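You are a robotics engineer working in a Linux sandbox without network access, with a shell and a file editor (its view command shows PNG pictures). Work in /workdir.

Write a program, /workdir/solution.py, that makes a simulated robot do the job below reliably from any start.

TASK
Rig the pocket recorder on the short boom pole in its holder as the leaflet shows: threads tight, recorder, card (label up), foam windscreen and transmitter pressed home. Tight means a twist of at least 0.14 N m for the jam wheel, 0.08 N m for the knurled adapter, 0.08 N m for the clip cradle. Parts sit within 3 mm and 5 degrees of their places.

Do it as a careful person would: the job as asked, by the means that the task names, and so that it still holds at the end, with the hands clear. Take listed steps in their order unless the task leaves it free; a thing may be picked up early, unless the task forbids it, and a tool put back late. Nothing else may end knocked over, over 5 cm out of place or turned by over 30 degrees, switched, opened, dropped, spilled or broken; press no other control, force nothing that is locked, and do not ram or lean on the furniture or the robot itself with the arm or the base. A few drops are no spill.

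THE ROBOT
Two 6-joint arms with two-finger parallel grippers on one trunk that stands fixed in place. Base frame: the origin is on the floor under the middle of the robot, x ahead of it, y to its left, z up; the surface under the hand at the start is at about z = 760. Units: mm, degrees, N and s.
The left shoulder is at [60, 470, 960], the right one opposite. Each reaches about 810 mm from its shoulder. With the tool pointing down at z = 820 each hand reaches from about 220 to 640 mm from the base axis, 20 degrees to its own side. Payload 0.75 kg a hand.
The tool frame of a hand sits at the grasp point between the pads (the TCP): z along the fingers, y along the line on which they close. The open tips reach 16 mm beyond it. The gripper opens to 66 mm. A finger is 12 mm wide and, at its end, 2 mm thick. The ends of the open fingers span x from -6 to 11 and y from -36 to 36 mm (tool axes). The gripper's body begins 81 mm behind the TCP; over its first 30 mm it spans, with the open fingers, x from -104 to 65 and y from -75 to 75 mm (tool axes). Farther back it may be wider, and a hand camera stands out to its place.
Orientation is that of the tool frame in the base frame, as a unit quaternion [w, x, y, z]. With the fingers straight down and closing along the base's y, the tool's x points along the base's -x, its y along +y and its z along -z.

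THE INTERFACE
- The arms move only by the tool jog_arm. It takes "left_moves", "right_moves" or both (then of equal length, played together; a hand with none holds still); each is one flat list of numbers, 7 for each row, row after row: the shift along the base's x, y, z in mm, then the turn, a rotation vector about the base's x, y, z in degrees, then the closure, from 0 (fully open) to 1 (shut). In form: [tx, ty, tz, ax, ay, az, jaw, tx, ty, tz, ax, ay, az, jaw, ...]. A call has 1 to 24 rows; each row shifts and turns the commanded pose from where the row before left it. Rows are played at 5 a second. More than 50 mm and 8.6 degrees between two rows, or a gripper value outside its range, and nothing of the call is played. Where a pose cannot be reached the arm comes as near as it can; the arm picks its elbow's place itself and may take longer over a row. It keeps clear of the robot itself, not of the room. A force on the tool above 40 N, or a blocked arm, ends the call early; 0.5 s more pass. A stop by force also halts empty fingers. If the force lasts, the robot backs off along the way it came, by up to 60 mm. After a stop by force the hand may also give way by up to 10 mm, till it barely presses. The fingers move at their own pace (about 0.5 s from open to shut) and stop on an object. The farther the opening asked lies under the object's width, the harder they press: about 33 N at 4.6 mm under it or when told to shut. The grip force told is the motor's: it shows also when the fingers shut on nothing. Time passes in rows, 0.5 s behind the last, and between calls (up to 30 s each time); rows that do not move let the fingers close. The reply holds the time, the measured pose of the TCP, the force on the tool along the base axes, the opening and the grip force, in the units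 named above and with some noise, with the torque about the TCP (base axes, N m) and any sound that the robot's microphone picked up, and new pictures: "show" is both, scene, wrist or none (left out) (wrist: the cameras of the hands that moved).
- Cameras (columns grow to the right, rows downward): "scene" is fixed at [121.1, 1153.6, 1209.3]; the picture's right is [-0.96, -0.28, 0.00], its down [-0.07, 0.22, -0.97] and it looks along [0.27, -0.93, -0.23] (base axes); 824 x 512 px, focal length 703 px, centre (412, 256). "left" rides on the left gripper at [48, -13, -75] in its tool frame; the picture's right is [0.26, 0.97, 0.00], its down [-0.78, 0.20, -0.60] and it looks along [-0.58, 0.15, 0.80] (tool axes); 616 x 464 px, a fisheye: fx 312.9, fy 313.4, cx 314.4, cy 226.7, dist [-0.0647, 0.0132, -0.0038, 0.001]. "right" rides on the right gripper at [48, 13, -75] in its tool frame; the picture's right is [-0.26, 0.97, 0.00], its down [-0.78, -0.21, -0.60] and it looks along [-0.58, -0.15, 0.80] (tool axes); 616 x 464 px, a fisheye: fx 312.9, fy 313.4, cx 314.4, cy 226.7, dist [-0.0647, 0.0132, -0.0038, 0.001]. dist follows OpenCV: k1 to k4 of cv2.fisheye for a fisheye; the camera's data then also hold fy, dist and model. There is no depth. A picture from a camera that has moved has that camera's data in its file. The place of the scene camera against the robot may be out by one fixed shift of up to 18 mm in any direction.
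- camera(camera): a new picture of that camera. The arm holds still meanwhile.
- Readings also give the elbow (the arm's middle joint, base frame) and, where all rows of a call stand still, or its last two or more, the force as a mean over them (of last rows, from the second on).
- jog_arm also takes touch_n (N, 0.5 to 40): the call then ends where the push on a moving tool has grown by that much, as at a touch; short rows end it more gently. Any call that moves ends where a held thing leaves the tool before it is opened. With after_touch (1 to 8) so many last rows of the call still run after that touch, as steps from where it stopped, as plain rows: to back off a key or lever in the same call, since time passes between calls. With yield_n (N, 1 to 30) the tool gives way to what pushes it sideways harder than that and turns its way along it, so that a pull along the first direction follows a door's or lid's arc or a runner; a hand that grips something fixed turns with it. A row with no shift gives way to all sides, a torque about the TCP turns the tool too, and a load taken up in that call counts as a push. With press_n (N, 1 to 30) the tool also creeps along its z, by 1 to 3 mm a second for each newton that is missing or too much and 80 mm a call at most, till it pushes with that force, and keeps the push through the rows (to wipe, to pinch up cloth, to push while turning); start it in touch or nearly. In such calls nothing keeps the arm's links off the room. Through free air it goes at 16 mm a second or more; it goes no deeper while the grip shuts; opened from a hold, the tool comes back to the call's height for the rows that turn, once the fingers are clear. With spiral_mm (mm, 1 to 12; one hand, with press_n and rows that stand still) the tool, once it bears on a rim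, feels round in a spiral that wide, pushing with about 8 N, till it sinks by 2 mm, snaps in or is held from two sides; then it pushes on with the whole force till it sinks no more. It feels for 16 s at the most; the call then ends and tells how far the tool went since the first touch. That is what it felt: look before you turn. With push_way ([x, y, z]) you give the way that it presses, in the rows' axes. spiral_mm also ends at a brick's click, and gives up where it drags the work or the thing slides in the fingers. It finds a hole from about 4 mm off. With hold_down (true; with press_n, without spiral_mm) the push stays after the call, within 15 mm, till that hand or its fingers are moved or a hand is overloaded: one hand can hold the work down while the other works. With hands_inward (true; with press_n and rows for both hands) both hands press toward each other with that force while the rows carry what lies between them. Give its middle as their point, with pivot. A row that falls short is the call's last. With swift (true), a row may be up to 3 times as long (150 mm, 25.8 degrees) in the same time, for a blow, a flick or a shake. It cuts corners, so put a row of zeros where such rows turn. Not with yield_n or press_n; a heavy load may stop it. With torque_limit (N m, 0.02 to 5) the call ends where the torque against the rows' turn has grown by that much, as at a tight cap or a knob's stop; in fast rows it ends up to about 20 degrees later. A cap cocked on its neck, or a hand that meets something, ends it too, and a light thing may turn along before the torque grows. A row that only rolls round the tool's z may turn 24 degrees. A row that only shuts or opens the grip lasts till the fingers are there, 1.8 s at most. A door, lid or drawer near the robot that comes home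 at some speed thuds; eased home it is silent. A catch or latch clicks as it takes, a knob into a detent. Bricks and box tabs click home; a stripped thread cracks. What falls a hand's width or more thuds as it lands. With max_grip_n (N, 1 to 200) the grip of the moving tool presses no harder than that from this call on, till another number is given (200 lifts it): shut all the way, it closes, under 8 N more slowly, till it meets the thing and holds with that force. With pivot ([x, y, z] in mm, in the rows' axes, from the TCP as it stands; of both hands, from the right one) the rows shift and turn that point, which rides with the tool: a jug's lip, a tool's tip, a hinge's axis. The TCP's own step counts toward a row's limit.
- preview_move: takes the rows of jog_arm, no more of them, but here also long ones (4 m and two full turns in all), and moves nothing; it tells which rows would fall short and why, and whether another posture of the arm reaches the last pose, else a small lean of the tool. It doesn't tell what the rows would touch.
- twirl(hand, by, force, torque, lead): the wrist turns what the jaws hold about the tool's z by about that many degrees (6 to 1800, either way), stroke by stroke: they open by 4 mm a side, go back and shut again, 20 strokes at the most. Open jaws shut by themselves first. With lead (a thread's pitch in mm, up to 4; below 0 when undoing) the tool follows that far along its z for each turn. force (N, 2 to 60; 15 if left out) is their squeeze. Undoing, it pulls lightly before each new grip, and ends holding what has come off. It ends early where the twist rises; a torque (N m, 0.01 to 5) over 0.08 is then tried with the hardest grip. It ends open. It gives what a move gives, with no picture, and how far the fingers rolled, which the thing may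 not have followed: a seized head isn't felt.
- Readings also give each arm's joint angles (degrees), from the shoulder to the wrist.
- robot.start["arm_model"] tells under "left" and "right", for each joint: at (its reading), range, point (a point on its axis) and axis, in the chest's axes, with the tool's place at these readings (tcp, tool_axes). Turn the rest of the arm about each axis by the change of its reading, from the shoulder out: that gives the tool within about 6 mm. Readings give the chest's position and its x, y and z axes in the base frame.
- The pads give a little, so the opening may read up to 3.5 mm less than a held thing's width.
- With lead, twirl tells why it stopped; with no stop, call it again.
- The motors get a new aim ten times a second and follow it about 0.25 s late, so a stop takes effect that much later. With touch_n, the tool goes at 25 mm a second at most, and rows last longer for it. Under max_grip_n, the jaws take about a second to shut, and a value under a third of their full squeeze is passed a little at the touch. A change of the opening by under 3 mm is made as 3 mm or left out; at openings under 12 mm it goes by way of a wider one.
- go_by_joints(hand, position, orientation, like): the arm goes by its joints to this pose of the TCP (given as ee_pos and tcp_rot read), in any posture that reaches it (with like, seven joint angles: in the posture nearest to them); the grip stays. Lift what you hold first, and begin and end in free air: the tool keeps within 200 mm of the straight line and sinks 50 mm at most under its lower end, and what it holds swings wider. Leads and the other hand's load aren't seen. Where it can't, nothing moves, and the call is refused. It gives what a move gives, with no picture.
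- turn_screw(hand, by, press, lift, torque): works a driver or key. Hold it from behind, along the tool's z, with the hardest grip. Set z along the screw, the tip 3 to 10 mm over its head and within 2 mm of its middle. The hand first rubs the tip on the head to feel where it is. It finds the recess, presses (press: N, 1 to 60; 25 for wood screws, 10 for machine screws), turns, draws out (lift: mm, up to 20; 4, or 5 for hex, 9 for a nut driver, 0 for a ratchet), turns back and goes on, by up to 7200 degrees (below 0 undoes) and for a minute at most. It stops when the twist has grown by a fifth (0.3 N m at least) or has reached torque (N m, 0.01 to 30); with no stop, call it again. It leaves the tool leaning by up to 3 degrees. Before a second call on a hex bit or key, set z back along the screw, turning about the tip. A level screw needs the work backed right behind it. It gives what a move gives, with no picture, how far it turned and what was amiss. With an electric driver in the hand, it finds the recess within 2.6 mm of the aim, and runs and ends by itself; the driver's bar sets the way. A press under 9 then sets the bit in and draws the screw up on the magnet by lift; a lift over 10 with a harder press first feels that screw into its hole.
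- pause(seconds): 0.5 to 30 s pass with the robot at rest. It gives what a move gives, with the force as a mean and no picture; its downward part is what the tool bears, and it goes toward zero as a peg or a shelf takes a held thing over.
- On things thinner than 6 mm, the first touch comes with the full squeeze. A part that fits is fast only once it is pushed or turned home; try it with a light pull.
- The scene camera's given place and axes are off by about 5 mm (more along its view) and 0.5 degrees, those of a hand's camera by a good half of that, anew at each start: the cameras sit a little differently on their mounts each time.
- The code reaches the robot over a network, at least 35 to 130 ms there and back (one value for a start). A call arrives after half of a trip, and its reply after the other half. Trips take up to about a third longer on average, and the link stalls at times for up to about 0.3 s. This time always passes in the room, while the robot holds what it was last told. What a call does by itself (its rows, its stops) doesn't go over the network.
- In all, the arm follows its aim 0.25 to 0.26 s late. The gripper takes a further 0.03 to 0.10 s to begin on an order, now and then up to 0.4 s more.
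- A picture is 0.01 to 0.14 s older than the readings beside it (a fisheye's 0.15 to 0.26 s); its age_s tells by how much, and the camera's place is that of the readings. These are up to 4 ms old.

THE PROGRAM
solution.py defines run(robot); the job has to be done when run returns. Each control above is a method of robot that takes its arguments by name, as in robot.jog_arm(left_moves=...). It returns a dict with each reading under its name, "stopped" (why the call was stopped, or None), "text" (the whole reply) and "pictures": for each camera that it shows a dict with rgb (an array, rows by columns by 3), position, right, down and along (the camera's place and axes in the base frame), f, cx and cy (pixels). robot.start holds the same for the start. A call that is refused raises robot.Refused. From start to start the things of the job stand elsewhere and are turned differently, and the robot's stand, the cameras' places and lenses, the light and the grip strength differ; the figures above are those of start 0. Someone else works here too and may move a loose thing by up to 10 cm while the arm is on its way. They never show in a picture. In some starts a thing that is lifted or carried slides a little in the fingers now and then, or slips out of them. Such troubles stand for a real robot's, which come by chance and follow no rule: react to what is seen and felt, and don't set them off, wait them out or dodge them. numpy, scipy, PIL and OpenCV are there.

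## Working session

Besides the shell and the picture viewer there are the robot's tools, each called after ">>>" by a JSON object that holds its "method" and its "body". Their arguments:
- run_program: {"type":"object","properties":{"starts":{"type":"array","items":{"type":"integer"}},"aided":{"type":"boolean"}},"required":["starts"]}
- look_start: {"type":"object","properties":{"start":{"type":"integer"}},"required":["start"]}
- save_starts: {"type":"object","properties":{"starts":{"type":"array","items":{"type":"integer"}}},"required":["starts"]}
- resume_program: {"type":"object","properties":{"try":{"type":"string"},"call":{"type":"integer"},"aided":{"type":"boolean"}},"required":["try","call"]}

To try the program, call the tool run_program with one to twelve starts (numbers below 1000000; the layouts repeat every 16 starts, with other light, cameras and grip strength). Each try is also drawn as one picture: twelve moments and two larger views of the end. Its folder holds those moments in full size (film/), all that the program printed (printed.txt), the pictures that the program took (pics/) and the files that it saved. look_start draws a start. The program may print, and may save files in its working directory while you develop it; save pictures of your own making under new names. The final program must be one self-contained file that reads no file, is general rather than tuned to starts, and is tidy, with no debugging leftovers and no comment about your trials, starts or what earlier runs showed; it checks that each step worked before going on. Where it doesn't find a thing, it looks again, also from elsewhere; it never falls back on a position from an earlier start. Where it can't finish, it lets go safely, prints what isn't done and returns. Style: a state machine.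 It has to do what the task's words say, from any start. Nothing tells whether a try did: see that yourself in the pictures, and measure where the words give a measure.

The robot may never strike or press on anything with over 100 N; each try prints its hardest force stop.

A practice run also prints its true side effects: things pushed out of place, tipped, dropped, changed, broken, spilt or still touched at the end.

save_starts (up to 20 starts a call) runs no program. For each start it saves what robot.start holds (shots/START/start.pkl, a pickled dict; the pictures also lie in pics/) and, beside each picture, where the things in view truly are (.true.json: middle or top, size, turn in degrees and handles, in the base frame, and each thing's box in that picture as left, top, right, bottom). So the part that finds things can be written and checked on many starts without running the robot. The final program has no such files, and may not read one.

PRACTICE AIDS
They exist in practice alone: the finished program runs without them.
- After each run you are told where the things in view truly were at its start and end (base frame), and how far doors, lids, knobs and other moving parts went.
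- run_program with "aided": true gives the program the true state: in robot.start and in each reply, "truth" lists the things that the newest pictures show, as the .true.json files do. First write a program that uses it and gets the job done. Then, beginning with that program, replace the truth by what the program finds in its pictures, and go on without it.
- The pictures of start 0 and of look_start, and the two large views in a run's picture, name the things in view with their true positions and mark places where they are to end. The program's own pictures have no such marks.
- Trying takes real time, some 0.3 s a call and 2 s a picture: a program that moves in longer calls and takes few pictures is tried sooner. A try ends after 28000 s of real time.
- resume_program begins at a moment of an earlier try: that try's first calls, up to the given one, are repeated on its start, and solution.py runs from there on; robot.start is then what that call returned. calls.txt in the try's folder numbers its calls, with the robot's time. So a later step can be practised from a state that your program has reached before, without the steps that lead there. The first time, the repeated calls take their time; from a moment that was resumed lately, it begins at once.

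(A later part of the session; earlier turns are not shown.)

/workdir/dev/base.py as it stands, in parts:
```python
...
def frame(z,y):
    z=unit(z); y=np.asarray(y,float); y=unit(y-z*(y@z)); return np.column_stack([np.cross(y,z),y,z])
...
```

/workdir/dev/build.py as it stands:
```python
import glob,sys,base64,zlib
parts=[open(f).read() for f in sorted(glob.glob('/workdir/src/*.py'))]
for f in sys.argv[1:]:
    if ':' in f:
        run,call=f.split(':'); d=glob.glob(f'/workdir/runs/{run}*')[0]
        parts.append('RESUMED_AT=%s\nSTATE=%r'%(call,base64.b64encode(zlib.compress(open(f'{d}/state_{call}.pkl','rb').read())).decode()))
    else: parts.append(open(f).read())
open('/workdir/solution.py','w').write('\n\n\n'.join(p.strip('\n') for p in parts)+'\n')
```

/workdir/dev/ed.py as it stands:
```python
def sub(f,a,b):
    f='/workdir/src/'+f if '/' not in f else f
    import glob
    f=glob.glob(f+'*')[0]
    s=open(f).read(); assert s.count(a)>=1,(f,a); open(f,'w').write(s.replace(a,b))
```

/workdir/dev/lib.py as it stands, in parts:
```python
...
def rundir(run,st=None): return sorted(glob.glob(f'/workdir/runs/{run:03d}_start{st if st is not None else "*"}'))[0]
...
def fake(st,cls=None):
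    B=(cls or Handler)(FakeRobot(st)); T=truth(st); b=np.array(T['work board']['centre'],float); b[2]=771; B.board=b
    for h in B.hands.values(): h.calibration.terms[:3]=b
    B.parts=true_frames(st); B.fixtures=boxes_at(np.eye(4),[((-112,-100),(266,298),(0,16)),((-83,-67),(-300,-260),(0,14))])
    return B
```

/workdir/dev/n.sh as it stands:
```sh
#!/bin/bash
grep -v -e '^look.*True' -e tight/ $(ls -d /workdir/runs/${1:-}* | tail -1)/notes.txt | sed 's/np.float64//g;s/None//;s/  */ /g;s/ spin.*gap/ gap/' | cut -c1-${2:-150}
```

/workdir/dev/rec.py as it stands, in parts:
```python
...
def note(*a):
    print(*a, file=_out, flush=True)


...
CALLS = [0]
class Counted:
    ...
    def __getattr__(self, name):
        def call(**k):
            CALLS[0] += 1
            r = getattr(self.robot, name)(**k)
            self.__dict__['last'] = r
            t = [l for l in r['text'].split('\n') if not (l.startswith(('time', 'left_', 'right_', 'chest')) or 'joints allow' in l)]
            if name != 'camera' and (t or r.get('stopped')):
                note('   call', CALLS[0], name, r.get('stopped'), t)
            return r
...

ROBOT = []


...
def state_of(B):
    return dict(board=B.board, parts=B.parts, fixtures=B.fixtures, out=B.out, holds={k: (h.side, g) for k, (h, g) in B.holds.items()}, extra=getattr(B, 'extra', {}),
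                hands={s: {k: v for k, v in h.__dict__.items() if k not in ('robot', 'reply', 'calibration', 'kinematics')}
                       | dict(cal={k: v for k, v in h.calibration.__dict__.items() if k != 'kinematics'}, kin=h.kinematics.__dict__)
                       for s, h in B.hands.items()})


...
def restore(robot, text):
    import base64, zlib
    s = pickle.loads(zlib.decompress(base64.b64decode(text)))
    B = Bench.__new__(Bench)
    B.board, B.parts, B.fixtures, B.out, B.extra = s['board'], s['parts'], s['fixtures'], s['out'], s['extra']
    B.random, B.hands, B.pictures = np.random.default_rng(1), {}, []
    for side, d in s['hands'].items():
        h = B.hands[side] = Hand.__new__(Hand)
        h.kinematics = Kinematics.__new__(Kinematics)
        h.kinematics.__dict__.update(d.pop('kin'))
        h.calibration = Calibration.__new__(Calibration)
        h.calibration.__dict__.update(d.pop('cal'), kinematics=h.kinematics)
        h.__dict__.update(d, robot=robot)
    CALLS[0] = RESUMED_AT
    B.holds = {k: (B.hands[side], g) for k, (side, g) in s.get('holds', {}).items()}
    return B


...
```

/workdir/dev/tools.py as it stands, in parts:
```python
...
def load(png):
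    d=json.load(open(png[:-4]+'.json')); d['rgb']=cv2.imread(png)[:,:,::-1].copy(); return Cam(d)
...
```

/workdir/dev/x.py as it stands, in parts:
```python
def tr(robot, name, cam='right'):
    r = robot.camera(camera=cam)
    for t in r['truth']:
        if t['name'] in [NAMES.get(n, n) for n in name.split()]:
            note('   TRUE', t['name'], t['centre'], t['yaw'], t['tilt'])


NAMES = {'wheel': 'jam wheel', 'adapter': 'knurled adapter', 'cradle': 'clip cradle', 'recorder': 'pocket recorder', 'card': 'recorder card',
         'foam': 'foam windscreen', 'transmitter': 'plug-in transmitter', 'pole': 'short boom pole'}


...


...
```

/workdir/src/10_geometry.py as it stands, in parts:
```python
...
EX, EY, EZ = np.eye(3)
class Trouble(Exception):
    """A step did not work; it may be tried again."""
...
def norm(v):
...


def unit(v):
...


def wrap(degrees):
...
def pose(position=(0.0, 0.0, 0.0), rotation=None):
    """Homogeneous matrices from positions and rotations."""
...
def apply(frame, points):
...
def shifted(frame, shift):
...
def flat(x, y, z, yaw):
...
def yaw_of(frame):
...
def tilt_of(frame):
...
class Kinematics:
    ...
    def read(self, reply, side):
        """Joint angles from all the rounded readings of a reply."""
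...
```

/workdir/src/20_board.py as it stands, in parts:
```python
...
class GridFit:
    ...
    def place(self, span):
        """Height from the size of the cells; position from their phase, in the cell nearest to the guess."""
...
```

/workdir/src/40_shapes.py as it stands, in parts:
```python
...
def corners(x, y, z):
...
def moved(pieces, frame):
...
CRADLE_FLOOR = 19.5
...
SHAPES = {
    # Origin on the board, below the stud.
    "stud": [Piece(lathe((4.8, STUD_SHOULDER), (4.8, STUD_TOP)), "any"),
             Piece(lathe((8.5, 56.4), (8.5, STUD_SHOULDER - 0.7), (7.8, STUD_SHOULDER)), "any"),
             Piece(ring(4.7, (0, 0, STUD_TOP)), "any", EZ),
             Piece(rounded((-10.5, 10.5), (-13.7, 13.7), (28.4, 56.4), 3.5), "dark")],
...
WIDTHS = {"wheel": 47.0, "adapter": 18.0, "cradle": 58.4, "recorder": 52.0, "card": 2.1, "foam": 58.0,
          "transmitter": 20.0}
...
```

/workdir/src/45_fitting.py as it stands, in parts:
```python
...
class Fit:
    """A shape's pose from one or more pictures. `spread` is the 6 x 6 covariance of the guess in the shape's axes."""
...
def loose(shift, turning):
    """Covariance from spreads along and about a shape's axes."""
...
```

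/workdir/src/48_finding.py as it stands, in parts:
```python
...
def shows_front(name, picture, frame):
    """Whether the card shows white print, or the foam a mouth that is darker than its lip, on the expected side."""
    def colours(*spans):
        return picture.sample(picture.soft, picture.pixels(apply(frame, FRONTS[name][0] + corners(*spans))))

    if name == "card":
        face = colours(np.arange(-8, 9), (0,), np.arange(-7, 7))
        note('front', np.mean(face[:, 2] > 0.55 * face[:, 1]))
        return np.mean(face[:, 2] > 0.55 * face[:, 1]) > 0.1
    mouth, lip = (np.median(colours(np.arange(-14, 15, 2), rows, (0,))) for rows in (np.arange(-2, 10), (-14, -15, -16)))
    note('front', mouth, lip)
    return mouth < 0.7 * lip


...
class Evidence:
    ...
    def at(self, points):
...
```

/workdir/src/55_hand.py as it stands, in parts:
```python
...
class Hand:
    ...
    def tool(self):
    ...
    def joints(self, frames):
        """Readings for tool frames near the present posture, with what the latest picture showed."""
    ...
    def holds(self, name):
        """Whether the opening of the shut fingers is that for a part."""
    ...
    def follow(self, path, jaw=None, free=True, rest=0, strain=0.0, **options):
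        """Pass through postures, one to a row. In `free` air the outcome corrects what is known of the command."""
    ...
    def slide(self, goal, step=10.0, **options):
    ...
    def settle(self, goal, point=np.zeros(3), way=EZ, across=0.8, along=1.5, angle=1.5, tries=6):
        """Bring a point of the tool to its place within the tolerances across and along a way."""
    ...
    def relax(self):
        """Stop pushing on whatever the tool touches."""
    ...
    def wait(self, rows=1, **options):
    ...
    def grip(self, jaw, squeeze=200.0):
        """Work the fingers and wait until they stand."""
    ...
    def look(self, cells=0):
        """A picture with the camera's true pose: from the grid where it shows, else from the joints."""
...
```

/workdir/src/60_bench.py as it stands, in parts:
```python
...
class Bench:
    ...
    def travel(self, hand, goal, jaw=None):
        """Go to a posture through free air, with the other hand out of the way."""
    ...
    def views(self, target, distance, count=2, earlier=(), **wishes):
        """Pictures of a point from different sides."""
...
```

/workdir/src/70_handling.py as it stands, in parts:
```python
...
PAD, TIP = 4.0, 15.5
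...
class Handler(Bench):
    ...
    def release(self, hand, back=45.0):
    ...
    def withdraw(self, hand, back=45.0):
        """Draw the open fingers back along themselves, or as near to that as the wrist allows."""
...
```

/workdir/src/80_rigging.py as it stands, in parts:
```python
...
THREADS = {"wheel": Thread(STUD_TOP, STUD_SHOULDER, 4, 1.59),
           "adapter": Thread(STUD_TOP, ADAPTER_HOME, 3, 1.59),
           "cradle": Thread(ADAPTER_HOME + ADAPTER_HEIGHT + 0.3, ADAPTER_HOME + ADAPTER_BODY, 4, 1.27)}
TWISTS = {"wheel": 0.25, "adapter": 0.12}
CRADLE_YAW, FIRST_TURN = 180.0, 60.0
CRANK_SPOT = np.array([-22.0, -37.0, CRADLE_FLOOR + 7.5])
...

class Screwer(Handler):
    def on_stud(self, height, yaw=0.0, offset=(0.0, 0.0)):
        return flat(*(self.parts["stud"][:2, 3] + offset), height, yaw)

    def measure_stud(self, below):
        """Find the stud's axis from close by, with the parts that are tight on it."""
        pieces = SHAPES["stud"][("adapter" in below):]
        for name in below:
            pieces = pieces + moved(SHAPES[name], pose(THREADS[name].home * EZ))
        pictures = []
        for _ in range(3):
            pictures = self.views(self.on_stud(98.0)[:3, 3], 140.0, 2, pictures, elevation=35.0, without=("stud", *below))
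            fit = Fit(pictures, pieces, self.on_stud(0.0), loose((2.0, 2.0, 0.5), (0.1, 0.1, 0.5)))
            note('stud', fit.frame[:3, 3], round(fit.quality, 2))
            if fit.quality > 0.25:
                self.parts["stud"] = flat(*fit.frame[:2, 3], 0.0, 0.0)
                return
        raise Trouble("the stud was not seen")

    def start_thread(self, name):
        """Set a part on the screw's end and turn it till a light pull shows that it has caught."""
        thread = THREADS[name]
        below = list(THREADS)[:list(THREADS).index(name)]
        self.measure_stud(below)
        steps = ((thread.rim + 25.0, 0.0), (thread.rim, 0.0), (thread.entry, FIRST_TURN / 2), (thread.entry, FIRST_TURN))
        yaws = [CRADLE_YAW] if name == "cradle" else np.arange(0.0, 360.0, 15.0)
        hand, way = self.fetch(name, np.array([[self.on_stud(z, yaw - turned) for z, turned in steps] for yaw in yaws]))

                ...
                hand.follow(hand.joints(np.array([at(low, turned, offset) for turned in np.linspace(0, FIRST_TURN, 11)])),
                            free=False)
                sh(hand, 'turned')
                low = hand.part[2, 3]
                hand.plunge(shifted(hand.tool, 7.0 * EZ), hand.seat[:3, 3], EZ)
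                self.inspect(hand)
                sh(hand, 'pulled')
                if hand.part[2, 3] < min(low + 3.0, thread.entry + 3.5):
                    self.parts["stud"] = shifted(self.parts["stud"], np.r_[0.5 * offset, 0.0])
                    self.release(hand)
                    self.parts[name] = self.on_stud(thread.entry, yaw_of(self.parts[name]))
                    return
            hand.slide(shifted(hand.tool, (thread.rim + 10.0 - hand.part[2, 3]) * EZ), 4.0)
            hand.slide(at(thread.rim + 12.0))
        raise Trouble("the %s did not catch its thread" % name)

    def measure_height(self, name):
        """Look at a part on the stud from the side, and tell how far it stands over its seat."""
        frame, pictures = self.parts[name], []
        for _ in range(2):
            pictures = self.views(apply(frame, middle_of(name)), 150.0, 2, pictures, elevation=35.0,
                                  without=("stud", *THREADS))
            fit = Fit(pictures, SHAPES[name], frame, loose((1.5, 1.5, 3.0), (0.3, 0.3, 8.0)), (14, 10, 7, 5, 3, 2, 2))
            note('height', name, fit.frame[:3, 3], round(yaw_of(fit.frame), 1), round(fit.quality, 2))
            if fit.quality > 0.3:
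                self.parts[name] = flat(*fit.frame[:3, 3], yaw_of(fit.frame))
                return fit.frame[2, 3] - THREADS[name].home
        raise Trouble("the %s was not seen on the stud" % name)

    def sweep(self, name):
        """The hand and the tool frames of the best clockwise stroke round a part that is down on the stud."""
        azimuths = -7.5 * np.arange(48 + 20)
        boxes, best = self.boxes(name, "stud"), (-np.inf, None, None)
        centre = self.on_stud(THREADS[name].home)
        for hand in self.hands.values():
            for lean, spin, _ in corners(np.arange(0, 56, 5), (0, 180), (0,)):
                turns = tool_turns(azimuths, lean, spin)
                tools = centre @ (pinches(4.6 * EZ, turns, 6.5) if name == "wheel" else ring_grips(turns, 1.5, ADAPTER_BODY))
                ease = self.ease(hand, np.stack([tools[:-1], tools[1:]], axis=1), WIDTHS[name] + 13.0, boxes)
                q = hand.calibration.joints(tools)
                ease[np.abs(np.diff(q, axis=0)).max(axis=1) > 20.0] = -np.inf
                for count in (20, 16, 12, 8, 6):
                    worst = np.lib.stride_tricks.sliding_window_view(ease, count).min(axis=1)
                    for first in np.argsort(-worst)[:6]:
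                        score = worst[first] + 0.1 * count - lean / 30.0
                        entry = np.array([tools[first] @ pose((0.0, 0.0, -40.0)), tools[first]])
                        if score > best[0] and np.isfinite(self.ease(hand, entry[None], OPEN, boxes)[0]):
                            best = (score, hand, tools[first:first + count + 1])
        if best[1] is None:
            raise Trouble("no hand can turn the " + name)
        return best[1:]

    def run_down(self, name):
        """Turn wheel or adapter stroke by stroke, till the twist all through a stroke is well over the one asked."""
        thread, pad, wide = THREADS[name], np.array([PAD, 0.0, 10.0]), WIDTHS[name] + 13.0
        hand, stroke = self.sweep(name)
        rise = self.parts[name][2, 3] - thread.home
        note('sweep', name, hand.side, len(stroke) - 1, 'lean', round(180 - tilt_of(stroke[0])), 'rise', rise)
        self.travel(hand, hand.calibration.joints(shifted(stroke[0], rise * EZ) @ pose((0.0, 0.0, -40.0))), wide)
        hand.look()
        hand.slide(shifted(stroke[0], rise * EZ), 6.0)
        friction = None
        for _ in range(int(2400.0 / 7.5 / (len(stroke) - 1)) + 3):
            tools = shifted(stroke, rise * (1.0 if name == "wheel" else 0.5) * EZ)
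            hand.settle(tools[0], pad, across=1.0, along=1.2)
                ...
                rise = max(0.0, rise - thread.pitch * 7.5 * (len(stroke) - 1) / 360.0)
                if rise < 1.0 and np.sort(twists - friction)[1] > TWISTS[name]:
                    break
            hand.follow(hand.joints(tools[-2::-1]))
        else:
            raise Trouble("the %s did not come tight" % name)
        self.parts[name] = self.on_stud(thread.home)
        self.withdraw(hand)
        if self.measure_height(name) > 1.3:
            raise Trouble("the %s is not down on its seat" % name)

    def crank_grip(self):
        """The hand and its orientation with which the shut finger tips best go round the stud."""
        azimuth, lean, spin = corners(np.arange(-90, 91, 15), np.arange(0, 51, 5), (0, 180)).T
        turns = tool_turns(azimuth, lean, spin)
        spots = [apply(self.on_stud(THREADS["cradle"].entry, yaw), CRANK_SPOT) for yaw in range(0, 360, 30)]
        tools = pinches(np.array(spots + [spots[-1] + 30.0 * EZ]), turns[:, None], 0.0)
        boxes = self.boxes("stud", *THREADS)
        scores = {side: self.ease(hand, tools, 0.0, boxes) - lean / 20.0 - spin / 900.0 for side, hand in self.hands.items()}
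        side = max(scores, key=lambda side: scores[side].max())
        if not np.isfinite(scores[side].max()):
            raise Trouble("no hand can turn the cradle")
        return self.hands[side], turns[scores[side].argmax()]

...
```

>>> {"method": "run_program", "body": {"starts": [10], "aided": true}}

```text
start 10: the program ran to its end; ended at 452 s after 256 calls; force stops 0; side effects: none; picture: runs/028_start10/film.png
truly, at the start (base frame, mm): jam wheel middle [312.0, -226.0, 776.0], turned -165.0 degrees; knurled adapter middle [267.0, -158.0, 780.0], turned 52.0 degrees; clip cradle middle [338.0, 187.0, 791.0], turned 3.0 degrees; pocket recorder middle [373.0, -333.0, 786.0], turned -9.0 degrees; recorder card middle [288.0, -430.0, 789.0], turned -90.0 degrees; foam windscreen middle [438.0, -450.0, 792.0], turned -90.0 degrees; plug-in transmitter middle [275.0, -310.0, 779.0], turned -90.0 degrees; short boom pole middle [438.0, 8.0, 821.0], turned -180.0 degrees; work board middle [363.0, -150.0, 773.0], turned -90.0 degrees; fur windscreen middle [565.0, -225.0, 812.0], turned 11.0 degrees; leaflet middle [625.0, 139.0, 893.0], turned -89.0 degrees; level rocker middle [639.0, -258.0, 837.0], turned to -0.0 degrees (shut 0.0, open 8.0)
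truly, at the end (base frame, mm): jam wheel middle [415.0, -161.0, 862.0], turned 171.0 degrees; knurled adapter middle [269.0, -157.0, 780.0], turned 44.0 degrees; clip cradle middle [337.0, 187.0, 791.0], turned 3.0 degrees; pocket recorder middle [373.0, -333.0, 786.0], turned -9.0 degrees; recorder card middle [288.0, -430.0, 789.0], turned -90.0 degrees; foam windscreen middle [438.0, -450.0, 792.0], turned -90.0 degrees; plug-in transmitter middle [275.0, -310.0, 779.0], turned -90.0 degrees; rail clamp middle [570.0, -680.0, 798.0], slid to -0.0 (shut -35.0, open 135.0); red wing screw middle [570.0, -737.0, 796.0], turned to 0.0 degrees (shut 0.0, open 120.0); clapperboard middle [609.0, 525.0, 770.0], turned -82.0 degrees
truly, parts that move: level rocker turns from 0 (shut) to 8 (open) degrees: -0 at the start, -0 to -0 on the way, -0 at the end; rail clamp slides from -35 (shut) to 135 (open) mm: -0 at the start, -0 to -0 on the way, -0 at the end; clapper stick turns from 0 (shut) to 45 (open) degrees: 0 at the start, 0 to 0 on the way, 0 at the end; big lock collar turns from 0 (shut) to 120 (open) degrees: 0 at the start, 0 to 0 on the way, 0 at the end; small lock collar turns from 0 (shut) to 120 (open) degrees: 0 at the start, 0 to 0 on the way, 0 at the end; cable tie strap turns from 0 (shut) to 80 (open) degrees: -0 at the start, -0 to -0 on the way, -0 at the end; lock wheel turns from 0 (shut) to 180 (open) degrees: 0 at the start, 0 to 0 on the way, 0 at the end; record key slides from 0 (shut) to 1 (open) mm: -0 at the start, -0 to -0 on the way, -0 at the end
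tighten the wheel: the wheel was not seen on the stud
tighten the wheel: the fingers missed the wheel
tighten the wheel: the fingers missed the wheel
tighten the wheel: the fingers missed the wheel
Not done: tighten the wheel, start the adapter, tighten the adapter, start the cradle, tighten the cradle, set in the recorder, press the recorder home, set in the card, press the card home, set on the foam, press the foam home, set in the transmitter, press the transmitter home
```

```bash
cd /workdir/dev; ./n.sh "" 150 | grep -v -e '^inspect' -e '^press' -e ^refit | head -230
```

```text
CHECKPOINT 0 find the parts t=0
holder [75.5 0.5 0.9] 0.42 12
stock wheel (array([-51.3, -76.1, 0.4]), 0.94)
stock transmitter (array([ -61.6, -160.4, 8.6]), 0.82)
stock cradle (array([-26. , 347.8, 1.9]), 0.59)
stock recorder (array([ 10.2, -183. , -0.6]), 0.73)
stock foam (array([ 97.1, -301.6, 20.4]), 0.54)
stock adapter (array([-104.7, 0.2, 9.1]), 0.63)
stock card (array([ -76.3, -280.5, 2.6]), 0.65)
CHECKPOINT 39 start the wheel t=61
stud [75.2 0.4 0.1] 0.66
find wheel 35.0 (array([-51.3, -76.1, 0.3]), 0, 0, 0.85)
plan wheel right grip [ 0. 0. -1.] [-1. 0. -0.] direct 
take wheel [-0.4 -0. -1.1 -0.1 0.2 -0. ] [1.6 1. 2.2]
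over c 65 part [ 75.4 0.7 104.9] tilt 0.5 yaw 0.0 F [-2.8 -2.6 0.6] gap 46.5
plunged c 68 part [75.7 0.8 97.1] tilt 1.4 yaw 0.1 F [-4. -3.8 0.4] gap 46.5
sunk c 69 part [75.1 0.2 91.8] tilt 0.6 yaw 0.1 F [7.3 5.3 0.2] gap 46.5
turned c 70 part [75.3 0.2 91.3] tilt 0.3 yaw -60.1 F [5.8 6.7 1.7] gap 46.5
pulled c 73 part [75.5 0.4 92.5] tilt 0.2 yaw -60.3 F [ 7.4 5.8 -11.4] gap 46.5
 TRUE jam wheel [438.0, -150.0, 867.0] 135.0 0
CHECKPOINT 77 tighten the wheel t=120
sweep wheel right 20 lean 0 rise 6.359999999999999
stroke 91 [0.06 0.04 0.05] 58.4 [-4.2 -3. -0.2] [-0.1 -2.9 -0.7 -0.3 0.2 -0. ]
stroke 99 [0.06 0.11 0.08] 46.5 [-6.5 -3.6 -0.1] [ 0.1 0.7 1.1 0.2 -0.2 0. ]
stroke 110 [0.12 0.15 0.1 ] 46.5 [-4.8 -4.5 -8.3] [-0.2 0.3 0.4 0.1 -0.3 -0.3]
stroke 120 [0.1 0.1 0.13] 46.5 [-2.7 -2.2 -1.1] [-0.1 0.5 0.7 0.1 -0.1 -0.2]
stroke 128 [0.11 0.11 0.09] 46.5 [-7. -5.8 0.3] [ 0. 0.5 -0.3 0.1 -0.2 -0.3]
stroke 136 [0.06 0.08 0.1 ] 46.5 [-7. -4.2 0.8] [ 0.4 0.7 -1.5 0.1 -0.3 -0.6]
stroke 144 [0.08 0.07 0.14] 46.5 [-0.5 -0.2 -7.2] [ 0.7 0.9 -0.4 0.2 -0.4 0. ]
stroke 153 [0.1 0.13 0.15] 46.5 [-8.3 -5.9 -3.7] [ 1.5 1.5 1.3 0.5 -0.3 -0.2]
stroke 163 [0.1 0.09 0.08] 46.2 [-4.6 -4.1 -5.8] [-0.3 0.3 0. 0.2 -0. -0.1]
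stroke 170 [0.1 0.02 0.13] 46.2 [ 0.4 0.9 -6.6] [-0.3 0.6 0.2 0.1 -0.2 -0.5]
 call 178 jog_arm stopped in row 6 (right hand): the held thing left the tool; the commanded pose is now the measured one ['stopped in row 6 (right ha
stroke 178 [0.57 0.36 0.01] 15.4 [4.3 3.4 1.3] [ -1.4 -16.6 -2.1 -1.6 2. -21.4]
height wheel [76.2 -0.3 86.5] 0.7 0.08
height wheel [75.4 0.7 87. ] -1.1 0.06
TROUBLE 193 tighten the wheel the wheel was not seen on the stud
 TRUE jam wheel [422.0, -154.0, 861.0] -168.0 0
CHECKPOINT 198 tighten the wheel t=347
sweep wheel right 20 lean 0 rise 0.0
 call 206 jog_arm stopped in row 5 (right hand): the arm was blocked (hand on something outside); the commanded pose is now the measured one ['stops s
stroke 206 [ 0.35 0.66 -0.59] 59.8 [ 4.1 10.6 -2.5] [-26.2 -1.9 -5.2 -1.6 4.2 -31.6]
 call 207 jog_arm ['stops so far: 1']
 call 208 jog_arm ['stops so far: 1']
 call 209 jog_arm ['stops so far: 1']
 call 210 jog_arm ['stops so far: 1']
 call 211 jog_arm ['stops so far: 1']
 call 212 jog_arm ['stops so far: 1']
 call 213 jog_arm ['stops so far: 1']
 call 214 jog_arm ['stops so far: 1']
 call 215 jog_arm stopped in row 2 (right hand): the held thing left the tool; the commanded pose is now the measured one ['stops so far: 1', 'stopped
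TROUBLE 215 tighten the wheel the fingers missed the wheel
 call 216 jog_arm ['stops so far: 1']
 call 217 jog_arm ['stops so far: 1']
 call 218 jog_arm ['stops so far: 1']
 call 219 jog_arm ['stops so far: 1']
 TRUE jam wheel [417.0, -156.0, 861.0] -75.0 0
CHECKPOINT 220 tighten the wheel t=384
sweep wheel right 20 lean 0 rise 0.0
 call 221 jog_arm ['stops so far: 1']
 call 222 jog_arm ['stops so far: 1']
 call 224 jog_arm ['stops so far: 1']
 call 225 jog_arm ['stops so far: 1']
 call 226 jog_arm ['stops so far: 1']
 call 227 jog_arm ['stops so far: 1']
 call 228 jog_arm ['stops so far: 1']
 call 229 jog_arm stopped in row 5 (right hand): the arm was blocked (hand on something outside); the commanded pose is now the measured one ['stops s
stroke 229 [ 0.34 0.33 -0.05] 59.8 [-2.8 -0.3 -0.9] [-20.1 11.5 -4.3 0.3 2.3 -29.1]
 call 230 jog_arm ['stops so far: 2']
 call 231 jog_arm ['stops so far: 2']
 call 232 jog_arm ['stops so far: 2']
 call 233 jog_arm ['stops so far: 2']
 call 234 jog_arm ['stops so far: 2']
 call 235 jog_arm ['stops so far: 2']
TROUBLE 235 tighten the wheel the fingers missed the wheel
 call 236 jog_arm ['stops so far: 2']
 call 237 jog_arm ['stops so far: 2']
 call 238 jog_arm ['stops so far: 2']
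 call 239 jog_arm ['stops so far: 2']
 TRUE jam wheel [401.0, -157.0, 862.0] -4.0 0
CHECKPOINT 240 tighten the wheel t=417
sweep wheel right 20 lean 0 rise 0.0
 call 241 jog_arm ['stops so far: 2']
 call 242 jog_arm ['stops so far: 2']
 call 244 jog_arm ['stops so far: 2']
 call 245 jog_arm ['stops so far: 2']
 call 246 jog_arm ['stops so far: 2']
 call 247 jog_arm ['stops so far: 2']
stroke 247 [0.24 0.22 0.04] 59.8 [4.4 4.2 0.8] [ 19.4 -21.1 5.6 -1.2 -0.5 -2.2]
 call 248 jog_arm ['stops so far: 2']
 call 249 jog_arm stopped in row 4 (right hand): the arm was blocked (hand on something outside); the commanded pose is now the measured one ['stops s
 call 250 jog_arm ['stops so far: 3']
TROUBLE 250 tighten the wheel the fingers missed the wheel
 call 251 jog_arm ['stops so far: 3']
 call 252 jog_arm ['stops so far: 3']
 call 253 jog_arm ['stops so far: 3']
 call 254 jog_arm ['stops so far: 3']
 call 255 jog_arm ['stops so far: 3']
 call 256 jog_arm ['stops so far: 3']
```

```bash
cd /workdir/dev; python - <<'EOF'
from ed import sub
sub('48','mouth < 0.7 * lip','mouth < 0.8 * lip')
sub('/workdir/dev/rec.py',"'right_', 'chest'","'right_', 'chest', 'stops so'")
s=open('/workdir/src/80_rigging.py').read()
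a=s.index('    def run_down('); b=s.index('    def crank_grip(')
s=s[:a]+'''    def stroke(self, hand, name, tools, friction):
        """Turn the gripped part along a stroke, in short steps where its seat may be near. True once it is tight."""
        index = firm = 0
        while index < len(tools) - 1:
            part = tools[index + 1:index + (7 if self.to_turn[name] > 150.0 and not firm else 2)]
            if not hand.follow(hand.joints(part), free=False) or not hand.holds(name):
                raise Trouble("the fingers lost the " + name)
            index, self.to_turn[name] = index + len(part), self.to_turn[name] - STROKE_STEP * len(part)
            if hand.twist - friction > TWISTS[name]:
                hand.wait(3)
            firm = firm + 1 if hand.twist - friction > TWISTS[name] else 0
            TW.append(hand.twist - friction)
            if firm == (1 if name == "wheel" else 3):
                return True
        return False

    def run_down(self, name):
        """Turn wheel or adapter stroke by stroke, till it stands a twist well over the one asked."""
        thread, pad, wide = THREADS[name], np.array([PAD, 0.0, 10.0]), WIDTHS[name] + 13.0
        hand, stroke = self.sweep(name)

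        def tools():
            rise = thread.pitch * max(0.0, self.to_turn[name]) / 360.0
            return shifted(stroke, rise * (1.0 if name == "wheel" else 0.5) * EZ)

        note('sweep', name, hand.side, len(stroke) - 1, 'lean', round(180 - tilt_of(stroke[0])))
        self.travel(hand, hand.calibration.joints(tools()[0] @ pose((0.0, 0.0, -40.0))), wide)
        hand.look()
        hand.slide(tools()[0], 6.0)
        friction = []
        for part in np.array_split(tools()[1:], 6):
            hand.follow(hand.joints(part))
            friction.append(hand.twist)
        note('friction', np.array2string(np.array(friction), precision=2))
        tight = False
        while not tight:
            if self.to_turn[name] < -720.0:
                self.to_turn[name] = 0.0
                raise Trouble("the %s did not come tight" % name)
            hand.follow(hand.joints(tools()[-2::-1]))
            hand.settle(tools()[0], pad, across=1.0, along=1.2)
            hand.grip(0.0, 13.0 if name == "wheel" else 200.0)
            tight = self.stroke(hand, name, tools(), np.median(friction))
            note('stroke', CALLS[0], round(self.to_turn[name]), (100 * np.array(TW)).round().astype(int), hand.gap, TW.clear())
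            hand.relax()
            hand.grip(wide)
        self.parts[name] = self.on_stud(thread.home)
        self.withdraw(hand)
        if self.measure_height(name) > 1.3:
            raise Trouble("the %s is not down on its seat" % name)

'''+s[b:]
s=s.replace('-7.5 * np.arange(48 + 20)','-STROKE_STEP * np.arange(48 + 20)').replace('CRADLE_YAW, FIRST_TURN = 180.0, 60.0','CRADLE_YAW, FIRST_TURN, STROKE_STEP = 180.0, 60.0, 7.5')
s=s.replace('''                    self.release(hand)
''','''                    self.to_turn[name] = 360.0 * (thread.entry - thread.home) / thread.pitch - FIRST_TURN
                    self.release(hand)
''')
s=s.replace('''class Screwer(Handler):
''','''class Screwer(Handler):
    def __init__(self, robot):
        super().__init__(robot)
        self.to_turn = {}

''')
a=s.index('    def measure_stud('); b=s.index('    def start_thread(')
s=s[:a]+'''    def fit_near(self, pictures, pieces, frame, spread):
        """A fit from the expected place; if that is poor, the best of fits from places round it."""
        fit = Fit(pictures, pieces, frame, spread, (14, 10, 7, 5, 3, 2, 2))
        if fit.quality < 0.45:
            others = [Fit(pictures, pieces, shifted(frame, shift), spread, (14, 10, 7, 5, 3, 2, 2))
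                      for shift in corners(np.arange(-24, 25, 8), np.arange(-24, 25, 8), (0,))]
            other = max(others, key=lambda other: other.quality)
            if other.quality > fit.quality + 0.1:
                return other
        return fit

    def move_stud(self, place):
        for name in ("holder", "stud", *self.to_turn):
            self.parts[name] = shifted(self.parts[name], np.r_[place[:2], 0.0] - self.on_stud(0.0)[:3, 3])

    def measure_stud(self, below):
        """Find the stud's axis from close by, with the parts that are tight on it."""
        pieces = SHAPES["stud"][1::2] if "adapter" in below else SHAPES["stud"]
        for name in below:
            pieces = pieces + moved(SHAPES[name], pose(THREADS[name].home * EZ))
        pictures = []
        for _ in range(3):
            pictures = self.views(self.on_stud(98.0)[:3, 3], 140.0, 2, pictures, elevation=35.0, without=("stud", *below))
            fit = self.fit_near(pictures, pieces, self.on_stud(0.0), loose((3.0, 3.0, 0.5), (0.1, 0.1, 0.5)))
            note('stud', fit.frame[:3, 3], round(fit.quality, 2))
            if fit.quality > 0.3:
                return self.move_stud(fit.frame[:3, 3])
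        raise Trouble("the stud was not seen")

'''+s[b:]
s=s.replace('''        for name in ("holder", "stud", *self.to_turn):
            self.parts[name] = shifted(self.parts[name], np.r_[place[:2], 0.0] - self.on_stud(0.0)[:3, 3])
''','''        shift = np.r_[place[:2], 0.0] - self.on_stud(0.0)[:3, 3]
        for name in ("holder", "stud", *self.to_turn):
            self.parts[name] = shifted(self.parts[name], shift)
''')
s=s.replace('''self.parts["stud"] = shifted(self.parts["stud"], np.r_[0.5 * offset, 0.0])''','''self.move_stud(self.on_stud(0.0, 0.0, 0.5 * offset)[:3, 3])''')
s=s.replace('''            fit = Fit(pictures, SHAPES[name], frame, loose((1.5, 1.5, 3.0), (0.3, 0.3, 8.0)), (14, 10, 7, 5, 3, 2, 2))
''','''            fit = self.fit_near(pictures, SHAPES[name], frame, loose(3.0, (0.3, 0.3, 8.0)))
''')
s=s.replace('''                self.parts[name] = flat(*fit.frame[:3, 3], yaw_of(fit.frame))
''','''                self.move_stud(fit.frame[:3, 3])
                self.parts[name] = flat(*fit.frame[:3, 3], yaw_of(fit.frame))
''')
s=s.replace('''        hand, stroke = self.sweep(name)
''','''        self.measure_height(name)
        hand, stroke = self.sweep(name)
''')
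open('/workdir/src/80_rigging.py','w').write(s)
sub('/workdir/dev/rec.py',"out=B.out, holds","out=B.out, to_turn=B.to_turn, holds")
sub('/workdir/dev/rec.py',"    CALLS[0] = RESUMED_AT\n","    CALLS[0] = RESUMED_AT\n    B.to_turn = s.get('to_turn', {'wheel': 1380.0})\n")
sub('/workdir/dev/rec.py',"ROBOT = []\n","ROBOT, TW = [], []\n")
EOF
python build.py rec.py x.py 028:77
```

```text
(no output)
```

>>> {"method": "resume_program", "body": {"try": "028_start10", "call": 77, "aided": true}}

```text
start 10: the program ran to its end; ended at 1017 s after 567 calls; force stops 0; side effects: none; picture: runs/029_start10/film.png
truly, at the start (base frame, mm): jam wheel middle [312.0, -226.0, 776.0], turned -165.0 degrees; knurled adapter middle [267.0, -158.0, 780.0], turned 52.0 degrees; clip cradle middle [338.0, 187.0, 791.0], turned 3.0 degrees; pocket recorder middle [373.0, -333.0, 786.0], turned -9.0 degrees; recorder card middle [288.0, -430.0, 789.0], turned -90.0 degrees; foam windscreen middle [438.0, -450.0, 792.0], turned -90.0 degrees; plug-in transmitter middle [275.0, -310.0, 779.0], turned -90.0 degrees; short boom pole middle [438.0, 8.0, 821.0], turned -180.0 degrees; work board middle [363.0, -150.0, 773.0], turned -90.0 degrees; fur windscreen middle [565.0, -225.0, 812.0], turned 11.0 degrees; leaflet middle [625.0, 139.0, 893.0], turned -89.0 degrees; level rocker middle [639.0, -258.0, 837.0], turned to -0.0 degrees (shut 0.0, open 8.0)
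truly, at the end (base frame, mm): jam wheel middle [439.0, -150.0, 861.0], turned -164.0 degrees; knurled adapter middle [439.0, -150.0, 878.0], turned 165.0 degrees; clip cradle middle [439.0, -147.0, 902.0], turned -180.0 degrees; pocket recorder middle [374.0, -333.0, 786.0], turned -9.0 degrees; recorder card middle [288.0, -430.0, 789.0], turned -90.0 degrees; foam windscreen middle [438.0, -450.0, 792.0], turned -90.0 degrees; plug-in transmitter middle [275.0, -310.0, 779.0], turned -90.0 degrees; rail clamp middle [570.0, -680.0, 798.0], slid to -0.0 (shut -35.0, open 135.0); red wing screw middle [570.0, -737.0, 796.0], turned to 0.0 degrees (shut 0.0, open 120.0); clapperboard middle [609.0, 525.0, 770.0], turned -82.0 degrees
truly, parts that move: level rocker turns from 0 (shut) to 8 (open) degrees: -0 at the start, -0 to -0 on the way, -0 at the end; rail clamp slides from -35 (shut) to 135 (open) mm: -0 at the start, -0 to -0 on the way, -0 at the end; clapper stick turns from 0 (shut) to 45 (open) degrees: 0 at the start, 0 to 0 on the way, 0 at the end; big lock collar turns from 0 (shut) to 120 (open) degrees: 0 at the start, 0 to 0 on the way, 0 at the end; small lock collar turns from 0 (shut) to 120 (open) degrees: 0 at the start, 0 to 0 on the way, 0 at the end; cable tie strap turns from 0 (shut) to 80 (open) degrees: -0 at the start, -0 to -0 on the way, -0 at the end; lock wheel turns from 0 (shut) to 180 (open) degrees: 0 at the start, 0 to 0 on the way, 0 at the end; record key slides from 0 (shut) to 1 (open) mm: -0 at the start, -0 to -0 on the way, -0 at the end
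tighten the cradle: the cradle was not seen on the stud
tighten the cradle: the cradle was not seen on the stud
tighten the cradle: the cradle was not seen on the stud
tighten the cradle: the cradle was not seen on the stud
stuck tighten the cradle
```

```bash
cd /workdir/dev; ./n.sh "" 150 | grep -v -e '^inspect' -e ^refit | head -260
```

```text
CHECKPOINT 78 tighten the wheel t=120
height wheel [75.6 0.1 91.8] -59.8 0.76
sweep wheel right 20 lean 0
friction [0.04 0.07 0.04 0.03 0.03 0.03]
stroke 101 1230 [8 5 5 5] 46.9 
stroke 114 1080 [4 2 7 5] 46.9 
stroke 123 930 [8 5 5 8] 46.9 
stroke 133 780 [4 7 7 5] 46.5 
stroke 142 630 [ 5 7 8 11] 46.5 
stroke 150 480 [1 5 6 6] 46.5 
stroke 159 330 [ 7 10 5 7] 46.5 
stroke 167 180 [ 5 6 10 5] 46.5 
stroke 186 30 [ 4 5 5 9 4 10 5 10 1 6 2 8 7 2 6] 46.5 
stroke 197 -15 [ 2 15 17 18 23 32] 45.1 
height wheel [75. 0.1 85.9] -3.4 0.77
 TRUE jam wheel [438.0, -150.0, 861.0] -164.0 0
CHECKPOINT 207 start the adapter t=350
stud [75.1 0. 0.2] 0.75
find adapter 35.0 (array([-102.6, 2.5, 9. ]), 43, 90, 0.74)
plan adapter right grip [ 0. -0.7 -0.7] [ 0. -0.7 0.7] direct 
take adapter [-0.7 0.5 0.1 0.4 -0.2 -0.7] [ 2. 0.4 -2.1]
over c 241 part [ 75.3 0.1 105.6] tilt 0.2 yaw 89.9 F [ 0.8 2.1 -0.5] gap 17.1
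plunged c 244 part [74.9 0.1 99.6] tilt 1.5 yaw 89.9 F [-3.1 -2.2 5.2] gap 17.1
plunged c 247 part [74.9 0.1 99.5] tilt 1.5 yaw 90.1 F [ 2. 4.9 -1.3] gap 16.8
turned c 248 part [74.7 0.5 99.4] tilt 0.9 yaw 30.3 F [-4.2 -6.4 0.5] gap 16.8
pulled c 251 part [75.2 0.3 99. ] tilt 1.6 yaw 30.1 F [ 6.8 9.7 -6.6] gap 16.8
 TRUE knurled adapter [438.0, -150.0, 882.0] 107.0 0
CHECKPOINT 255 tighten the adapter t=419
height adapter [75.7 0.2 99.4] 29.1 0.4
sweep adapter right 20 lean 0
friction [0.04 0.06 0.04 0.04 0.08 0.07]
stroke 277 870 [4 3 1 4] 17.1 
stroke 291 720 [1 4 5 0] 16.4 
stroke 303 570 [2 2 8 6] 16.8 
stroke 312 420 [ 4 4 2 -3] 17.1 
stroke 322 270 [0 4 8 1] 16.4 
stroke 334 120 [8 4 2 2 6] 16.8 
stroke 359 -8 [ 5 -1 1 4 3 4 3 0 0 2 0 2 5 12 13 19 15] 17.1 
height adapter [75.4 0.2 95.3] -1.0 0.47
 TRUE knurled adapter [438.0, -150.0, 878.0] 165.0 0
CHECKPOINT 369 start the cradle t=600
stud [75.4 0.1 0. ] 0.57
find cradle 35.0 (array([-26.4, 347.7, 3. ]), 3, 21, 0.64)
plan cradle left grip [ 0. -0.3 -0.9] [ 0. -0.9 0.3] relay (array([-71.2, 183.2, 3.5]), -46, 20)
take cradle [ 1.1 -0.4 0. 0.2 -0. 0.1] [ 0.9 -1. 2.3]
find cradle 35.0 (array([-71.8, 179.2, 2.5]), -47, 20, 0.67)
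plan cradle right grip [ 0. 0. -1.] [-0. 1. 0.] direct 
take cradle [-0.8 -0.3 -0.4 0.1 -0. 0.1] [-2.8 -6.1 2.3]
over c 423 part [ 75.9 -0. 121.9] tilt 0.3 yaw 179.9 F [1.6 1.6 0.5] gap 57.7
plunged c 426 part [ 75.4 -0.6 116.9] tilt 0.5 yaw 179.9 F [-7.2 -6.3 1.7] gap 57.7
plunged c 429 part [ 75.5 -0.6 116.9] tilt 0.3 yaw -179.9 F [-3.2 -3.5 3.2] gap 57.7
turned c 430 part [ 74.8 -0.7 116.7] tilt 0.2 yaw 120.2 F [6.8 6.6 2.7] gap 57.7
pulled c 433 part [ 74.5 -0.3 117.1] tilt 0.3 yaw 120.2 F [ 6.9 6.7 -10.3] gap 57.7
 TRUE clip cradle [440.0, -149.0, 907.0] 120.0 0
CHECKPOINT 437 tighten the cradle t=712
look 35 call 440 right False [-0.1 0.2 -0. 0. -0. 0.1]
height cradle [ 76.3 1. 117.9] 119.9 0.55
crank right lean 0 top 117.90191996546378
crank 477 -206 1.1 2.0 [ 32.8 20.3 146.9] [-2. 4.9 4.9]
crank 478 -208 0.5 4.5 [ 33.6 20.4 146.8] [-16.3 -8.6 4.6]
crank 479 -208 3.7 7.0 [ 36.6 19.1 147. ] [-9.4 1.9 8. ]
crank 480 -212 10.4 9.5 [ 41.1 12.7 146.9] [-8.3 4. 6.2]
crank 481 -222 2.4 2.0 [ 35.6 9.4 146.8] [2.9 8.7 3.4]
crank 482 -224 0.8 4.5 [ 36.7 9.2 146.7] [-11.1 -1.1 6. ]
crank 483 -225 2.5 7.0 [ 38.1 7.8 146.9] [-13.5 1.4 6. ]
crank 484 -228 5.9 9.5 [ 38.2 3.8 146.9] [-3.6 9.4 4.1]
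crank 485 -234 37.8 12.0 [ 75.9 -47.7 146.8] [ 1.3 -0.3 1.8]
crank 569 -1539 0.5 2.0 [-35.4 30.1 140.1] [-17.8 -17. 3.5]
crank 570 -1540 3.3 4.5 [-35.6 34. 139.8] [-2.1 -3.3 2. ]
crank 571 -1543 5.6 7.0 [-37.1 43.1 142.2] [-3.4 -3.7 0.8]
crank 572 -1549 5.1 9.5 [-34.5 48.1 144.9] [-6.8 -6.1 -0.4]
crank 573 -1554 4.2 12.0 [-33.1 54.2 146.5] [-7.1 -5.2 -0.8]
height cradle [ 75.6 2.7 113. ] -113.2 0.14
height cradle [ 76.9 2.9 112.8] -113.1 0.1
TROUBLE 588 tighten the cradle the cradle was not seen on the stud
 TRUE clip cradle [439.0, -147.0, 902.0] -180.0 0
CHECKPOINT 593 tighten the cradle t=920
height cradle [ 73.9 5.1 107.2] -109.8 0.09
height cradle [ 78.1 1. 110.8] -112.6 0.08
TROUBLE 605 tighten the cradle the cradle was not seen on the stud
 TRUE clip cradle [439.0, -147.0, 902.0] -180.0 0
CHECKPOINT 610 tighten the cradle t=949
height cradle [ 80. 3.6 109.3] -115.6 0.16
height cradle [ 79.7 5.3 109.1] -113.7 0.11
TROUBLE 622 tighten the cradle the cradle was not seen on the stud
 TRUE clip cradle [439.0, -147.0, 902.0] -180.0 0
CHECKPOINT 627 tighten the cradle t=980
height cradle [ 51.7 -18.1 112.2] -103.3 0.21
height cradle [ 79.3 1.9 110.9] -114.5 0.09
TROUBLE 639 tighten the cradle the cradle was not seen on the stud
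```

```bash
cd /workdir/dev; cat > t18.py <<'EOF'
from lib import *
d=rundir(29); R=pickle.load(open(d+'/reads.pkl','rb')); S=pickle.load(open(d+'/state_593.pkl','rb'))
B=fake(10); h=B.hands['right']; h.calibration.__dict__.update(S['hands']['right']['cal']); h.calibration.latest=None
for r in R:
    if 446<=r['call']<=500:
        p=apply(h.calibration.tool(r['q']),(PAD,0,TIP))-(76.3,1,0)
        a=math.degrees(math.atan2(p[1],p[0])); t=np.array([p[1],-p[0],0])/norm(p[:2])
        print(r['call'],'yaw %.0f r %.1f z %.1f'%(wrap(a+120.7),norm(p[:2]),p[2]),'Ft %.1f Fr %.1f Fz %.1f'%(-r['force']@t,r['force'][:2]@unit(p[:2]),r['force'][2]),r['gap'])
EOF
python t18.py
```

```text
446 yaw 143 r 43.9 z 177.3 Ft -2.6 Fr -8.0 Fz -1.3 0.0
448 yaw 145 r 42.9 z 166.7 Ft 0.9 Fr 4.4 Fz 1.6 0.0
449 yaw 145 r 43.1 z 163.6 Ft 1.7 Fr 4.8 Fz 2.0 0.0
450 yaw 145 r 42.1 z 143.7 Ft 3.1 Fr 10.0 Fz 1.1 0.0
451 yaw 124 r 46.8 z 142.2 Ft 6.9 Fr 9.3 Fz 1.3 0.0
452 yaw 106 r 50.1 z 142.1 Ft 9.4 Fr 6.8 Fz 1.8 0.0
453 yaw 91 r 49.2 z 142.3 Ft 10.7 Fr 3.0 Fz 1.6 0.0
454 yaw 77 r 47.8 z 142.2 Ft 10.2 Fr 0.7 Fz 0.2 0.0
455 yaw 63 r 46.2 z 142.2 Ft 10.4 Fr 0.2 Fz -0.4 0.0
456 yaw 49 r 44.6 z 142.0 Ft 8.3 Fr -2.9 Fz 1.7 0.0
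457 yaw 37 r 43.4 z 142.2 Ft 8.0 Fr -4.8 Fz -0.4 0.0
458 yaw 21 r 42.4 z 141.9 Ft 5.3 Fr -6.7 Fz 1.1 0.0
459 yaw 5 r 42.1 z 140.7 Ft 4.4 Fr -9.3 Fz -1.3 0.0
460 yaw -10 r 42.4 z 141.2 Ft 2.1 Fr -8.6 Fz -0.3 0.0
461 yaw -23 r 41.3 z 141.3 Ft 0.8 Fr -11.7 Fz 1.0 0.0
462 yaw -40 r 42.7 z 142.9 Ft 4.5 Fr 4.7 Fz -0.3 0.0
463 yaw -53 r 41.4 z 143.0 Ft 5.4 Fr 2.5 Fz -0.5 0.0
464 yaw -65 r 40.7 z 142.9 Ft 5.8 Fr 1.3 Fz -0.9 0.0
465 yaw -78 r 44.5 z 143.1 Ft 7.5 Fr 1.3 Fz -1.2 0.0
466 yaw -91 r 44.5 z 142.4 Ft 8.1 Fr 0.7 Fz -0.8 0.0
467 yaw -102 r 43.7 z 142.9 Ft 8.6 Fr -1.6 Fz 0.0 0.0
468 yaw -112 r 42.5 z 142.7 Ft 9.3 Fr -2.0 Fz -1.3 0.0
469 yaw -125 r 41.5 z 142.6 Ft 9.1 Fr -3.2 Fz -0.1 0.0
470 yaw -138 r 40.4 z 142.4 Ft 8.2 Fr -5.5 Fz -1.4 0.0
471 yaw -152 r 41.1 z 144.0 Ft 6.7 Fr -7.0 Fz -0.8 0.0
472 yaw -169 r 40.9 z 144.3 Ft 6.7 Fr -10.6 Fz -0.8 0.0
473 yaw 175 r 41.0 z 143.8 Ft 3.8 Fr -13.6 Fz -0.4 0.0
474 yaw 164 r 40.1 z 143.7 Ft 3.7 Fr -19.5 Fz 1.6 0.0
475 yaw 156 r 38.8 z 143.8 Ft 4.3 Fr 5.5 Fz 4.4 0.0
476 yaw 153 r 38.3 z 143.6 Ft 5.4 Fr 3.9 Fz 4.3 0.0
477 yaw 152 r 38.2 z 143.8 Ft 5.2 Fr 0.8 Fz 4.9 0.0
478 yaw 151 r 38.9 z 143.6 Ft 0.9 Fr -18.4 Fz 4.6 0.0
479 yaw 148 r 40.9 z 143.8 Ft 6.0 Fr -7.5 Fz 8.0 0.0
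480 yaw 137 r 42.7 z 143.8 Ft 6.2 Fr -6.8 Fz 6.2 0.0
481 yaw 135 r 36.5 z 143.7 Ft 7.7 Fr 4.9 Fz 3.4 0.0
482 yaw 134 r 37.6 z 143.5 Ft 1.5 Fr -11.1 Fz 6.0 0.0
483 yaw 132 r 38.6 z 143.7 Ft 3.9 Fr -13.0 Fz 6.0 0.0
484 yaw 126 r 38.2 z 143.8 Ft 9.7 Fr -2.8 Fz 4.1 0.0
485 yaw 88 r 89.8 z 143.7 Ft 0.4 Fr 1.3 Fz 1.8 0.0
486 yaw 72 r 52.0 z 139.6 Ft 9.8 Fr 2.1 Fz -0.3 0.0
487 yaw 58 r 46.8 z 138.8 Ft 8.0 Fr -1.2 Fz -0.2 0.0
488 yaw 44 r 44.8 z 139.2 Ft 8.2 Fr -3.1 Fz -0.2 0.0
489 yaw 29 r 44.6 z 139.3 Ft 7.8 Fr -5.2 Fz -0.2 0.0
490 yaw 13 r 44.7 z 139.6 Ft 5.0 Fr -7.2 Fz -0.3 0.0
491 yaw -5 r 44.5 z 138.9 Ft 3.0 Fr -8.2 Fz 0.7 0.0
492 yaw -23 r 45.3 z 139.3 Ft -0.1 Fr -7.6 Fz -0.7 0.0
493 yaw -42 r 46.9 z 140.5 Ft 3.3 Fr 6.6 Fz -1.2 0.0
494 yaw -61 r 47.1 z 139.5 Ft 6.1 Fr 4.9 Fz -0.9 0.0
495 yaw -77 r 47.8 z 140.2 Ft 7.4 Fr 2.7 Fz -1.2 0.0
496 yaw -92 r 47.0 z 139.8 Ft 8.0 Fr 1.3 Fz -1.3 0.0
497 yaw -107 r 46.6 z 141.3 Ft 7.9 Fr 0.0 Fz -2.0 0.0
498 yaw -121 r 44.9 z 140.8 Ft 8.7 Fr -1.9 Fz -1.2 0.0
499 yaw -135 r 44.3 z 141.1 Ft 8.0 Fr -4.3 Fz -1.0 0.0
500 yaw -152 r 41.7 z 141.1 Ft 6.4 Fr -7.4 Fz -1.0 0.0
```

```bash
cd /workdir/dev; python - <<'EOF'
from ed import sub
sub('80','CRANK_SPOT = np.array([-22.0, -37.0, CRADLE_FLOOR + 7.5])','CRANK_SPOT = np.array([35.0, -33.0, CRADLE_FLOOR + 6.0])')
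sub('80','yaw_of(self.parts["cradle"]) + 25.0','yaw_of(self.parts["cradle"]) + 40.0')
sub('80','hand.slide(at(yaw + 14.0), 4.0)','hand.slide(at(yaw + 20.0), 4.0)')
sub('80','self.on_stud(thread.home, yaw + 4.0)','self.on_stud(thread.home, yaw)')
sub('80','behind one of its wings','against the outside of a wing')
sub('80','''            others = [Fit(pictures, pieces, shifted(frame, shift), spread, (14, 10, 7, 5, 3, 2, 2))
                      for shift in corners(np.arange(-24, 25, 8), np.arange(-24, 25, 8), (0,))]
            other = max(others, key=lambda other: other.quality)
''','''            guesses = [shifted(frame, shift) for shift in corners(np.arange(-24, 25, 8), np.arange(-24, 25, 8), (0,))]
            guesses += [frame @ flat(0.0, 0.0, 0.0, yaw) for yaw in range(15, 360, 15)]
            other = max((Fit(pictures, pieces, guess, spread, (14, 10, 7, 5, 3, 2, 2)) for guess in guesses),
                        key=lambda other: other.quality)
''')
sub('80','the best of fits from places round it','the best of fits from other places and turns')
EOF
python build.py rec.py x.py 029:437
```

```text
(no output)
```

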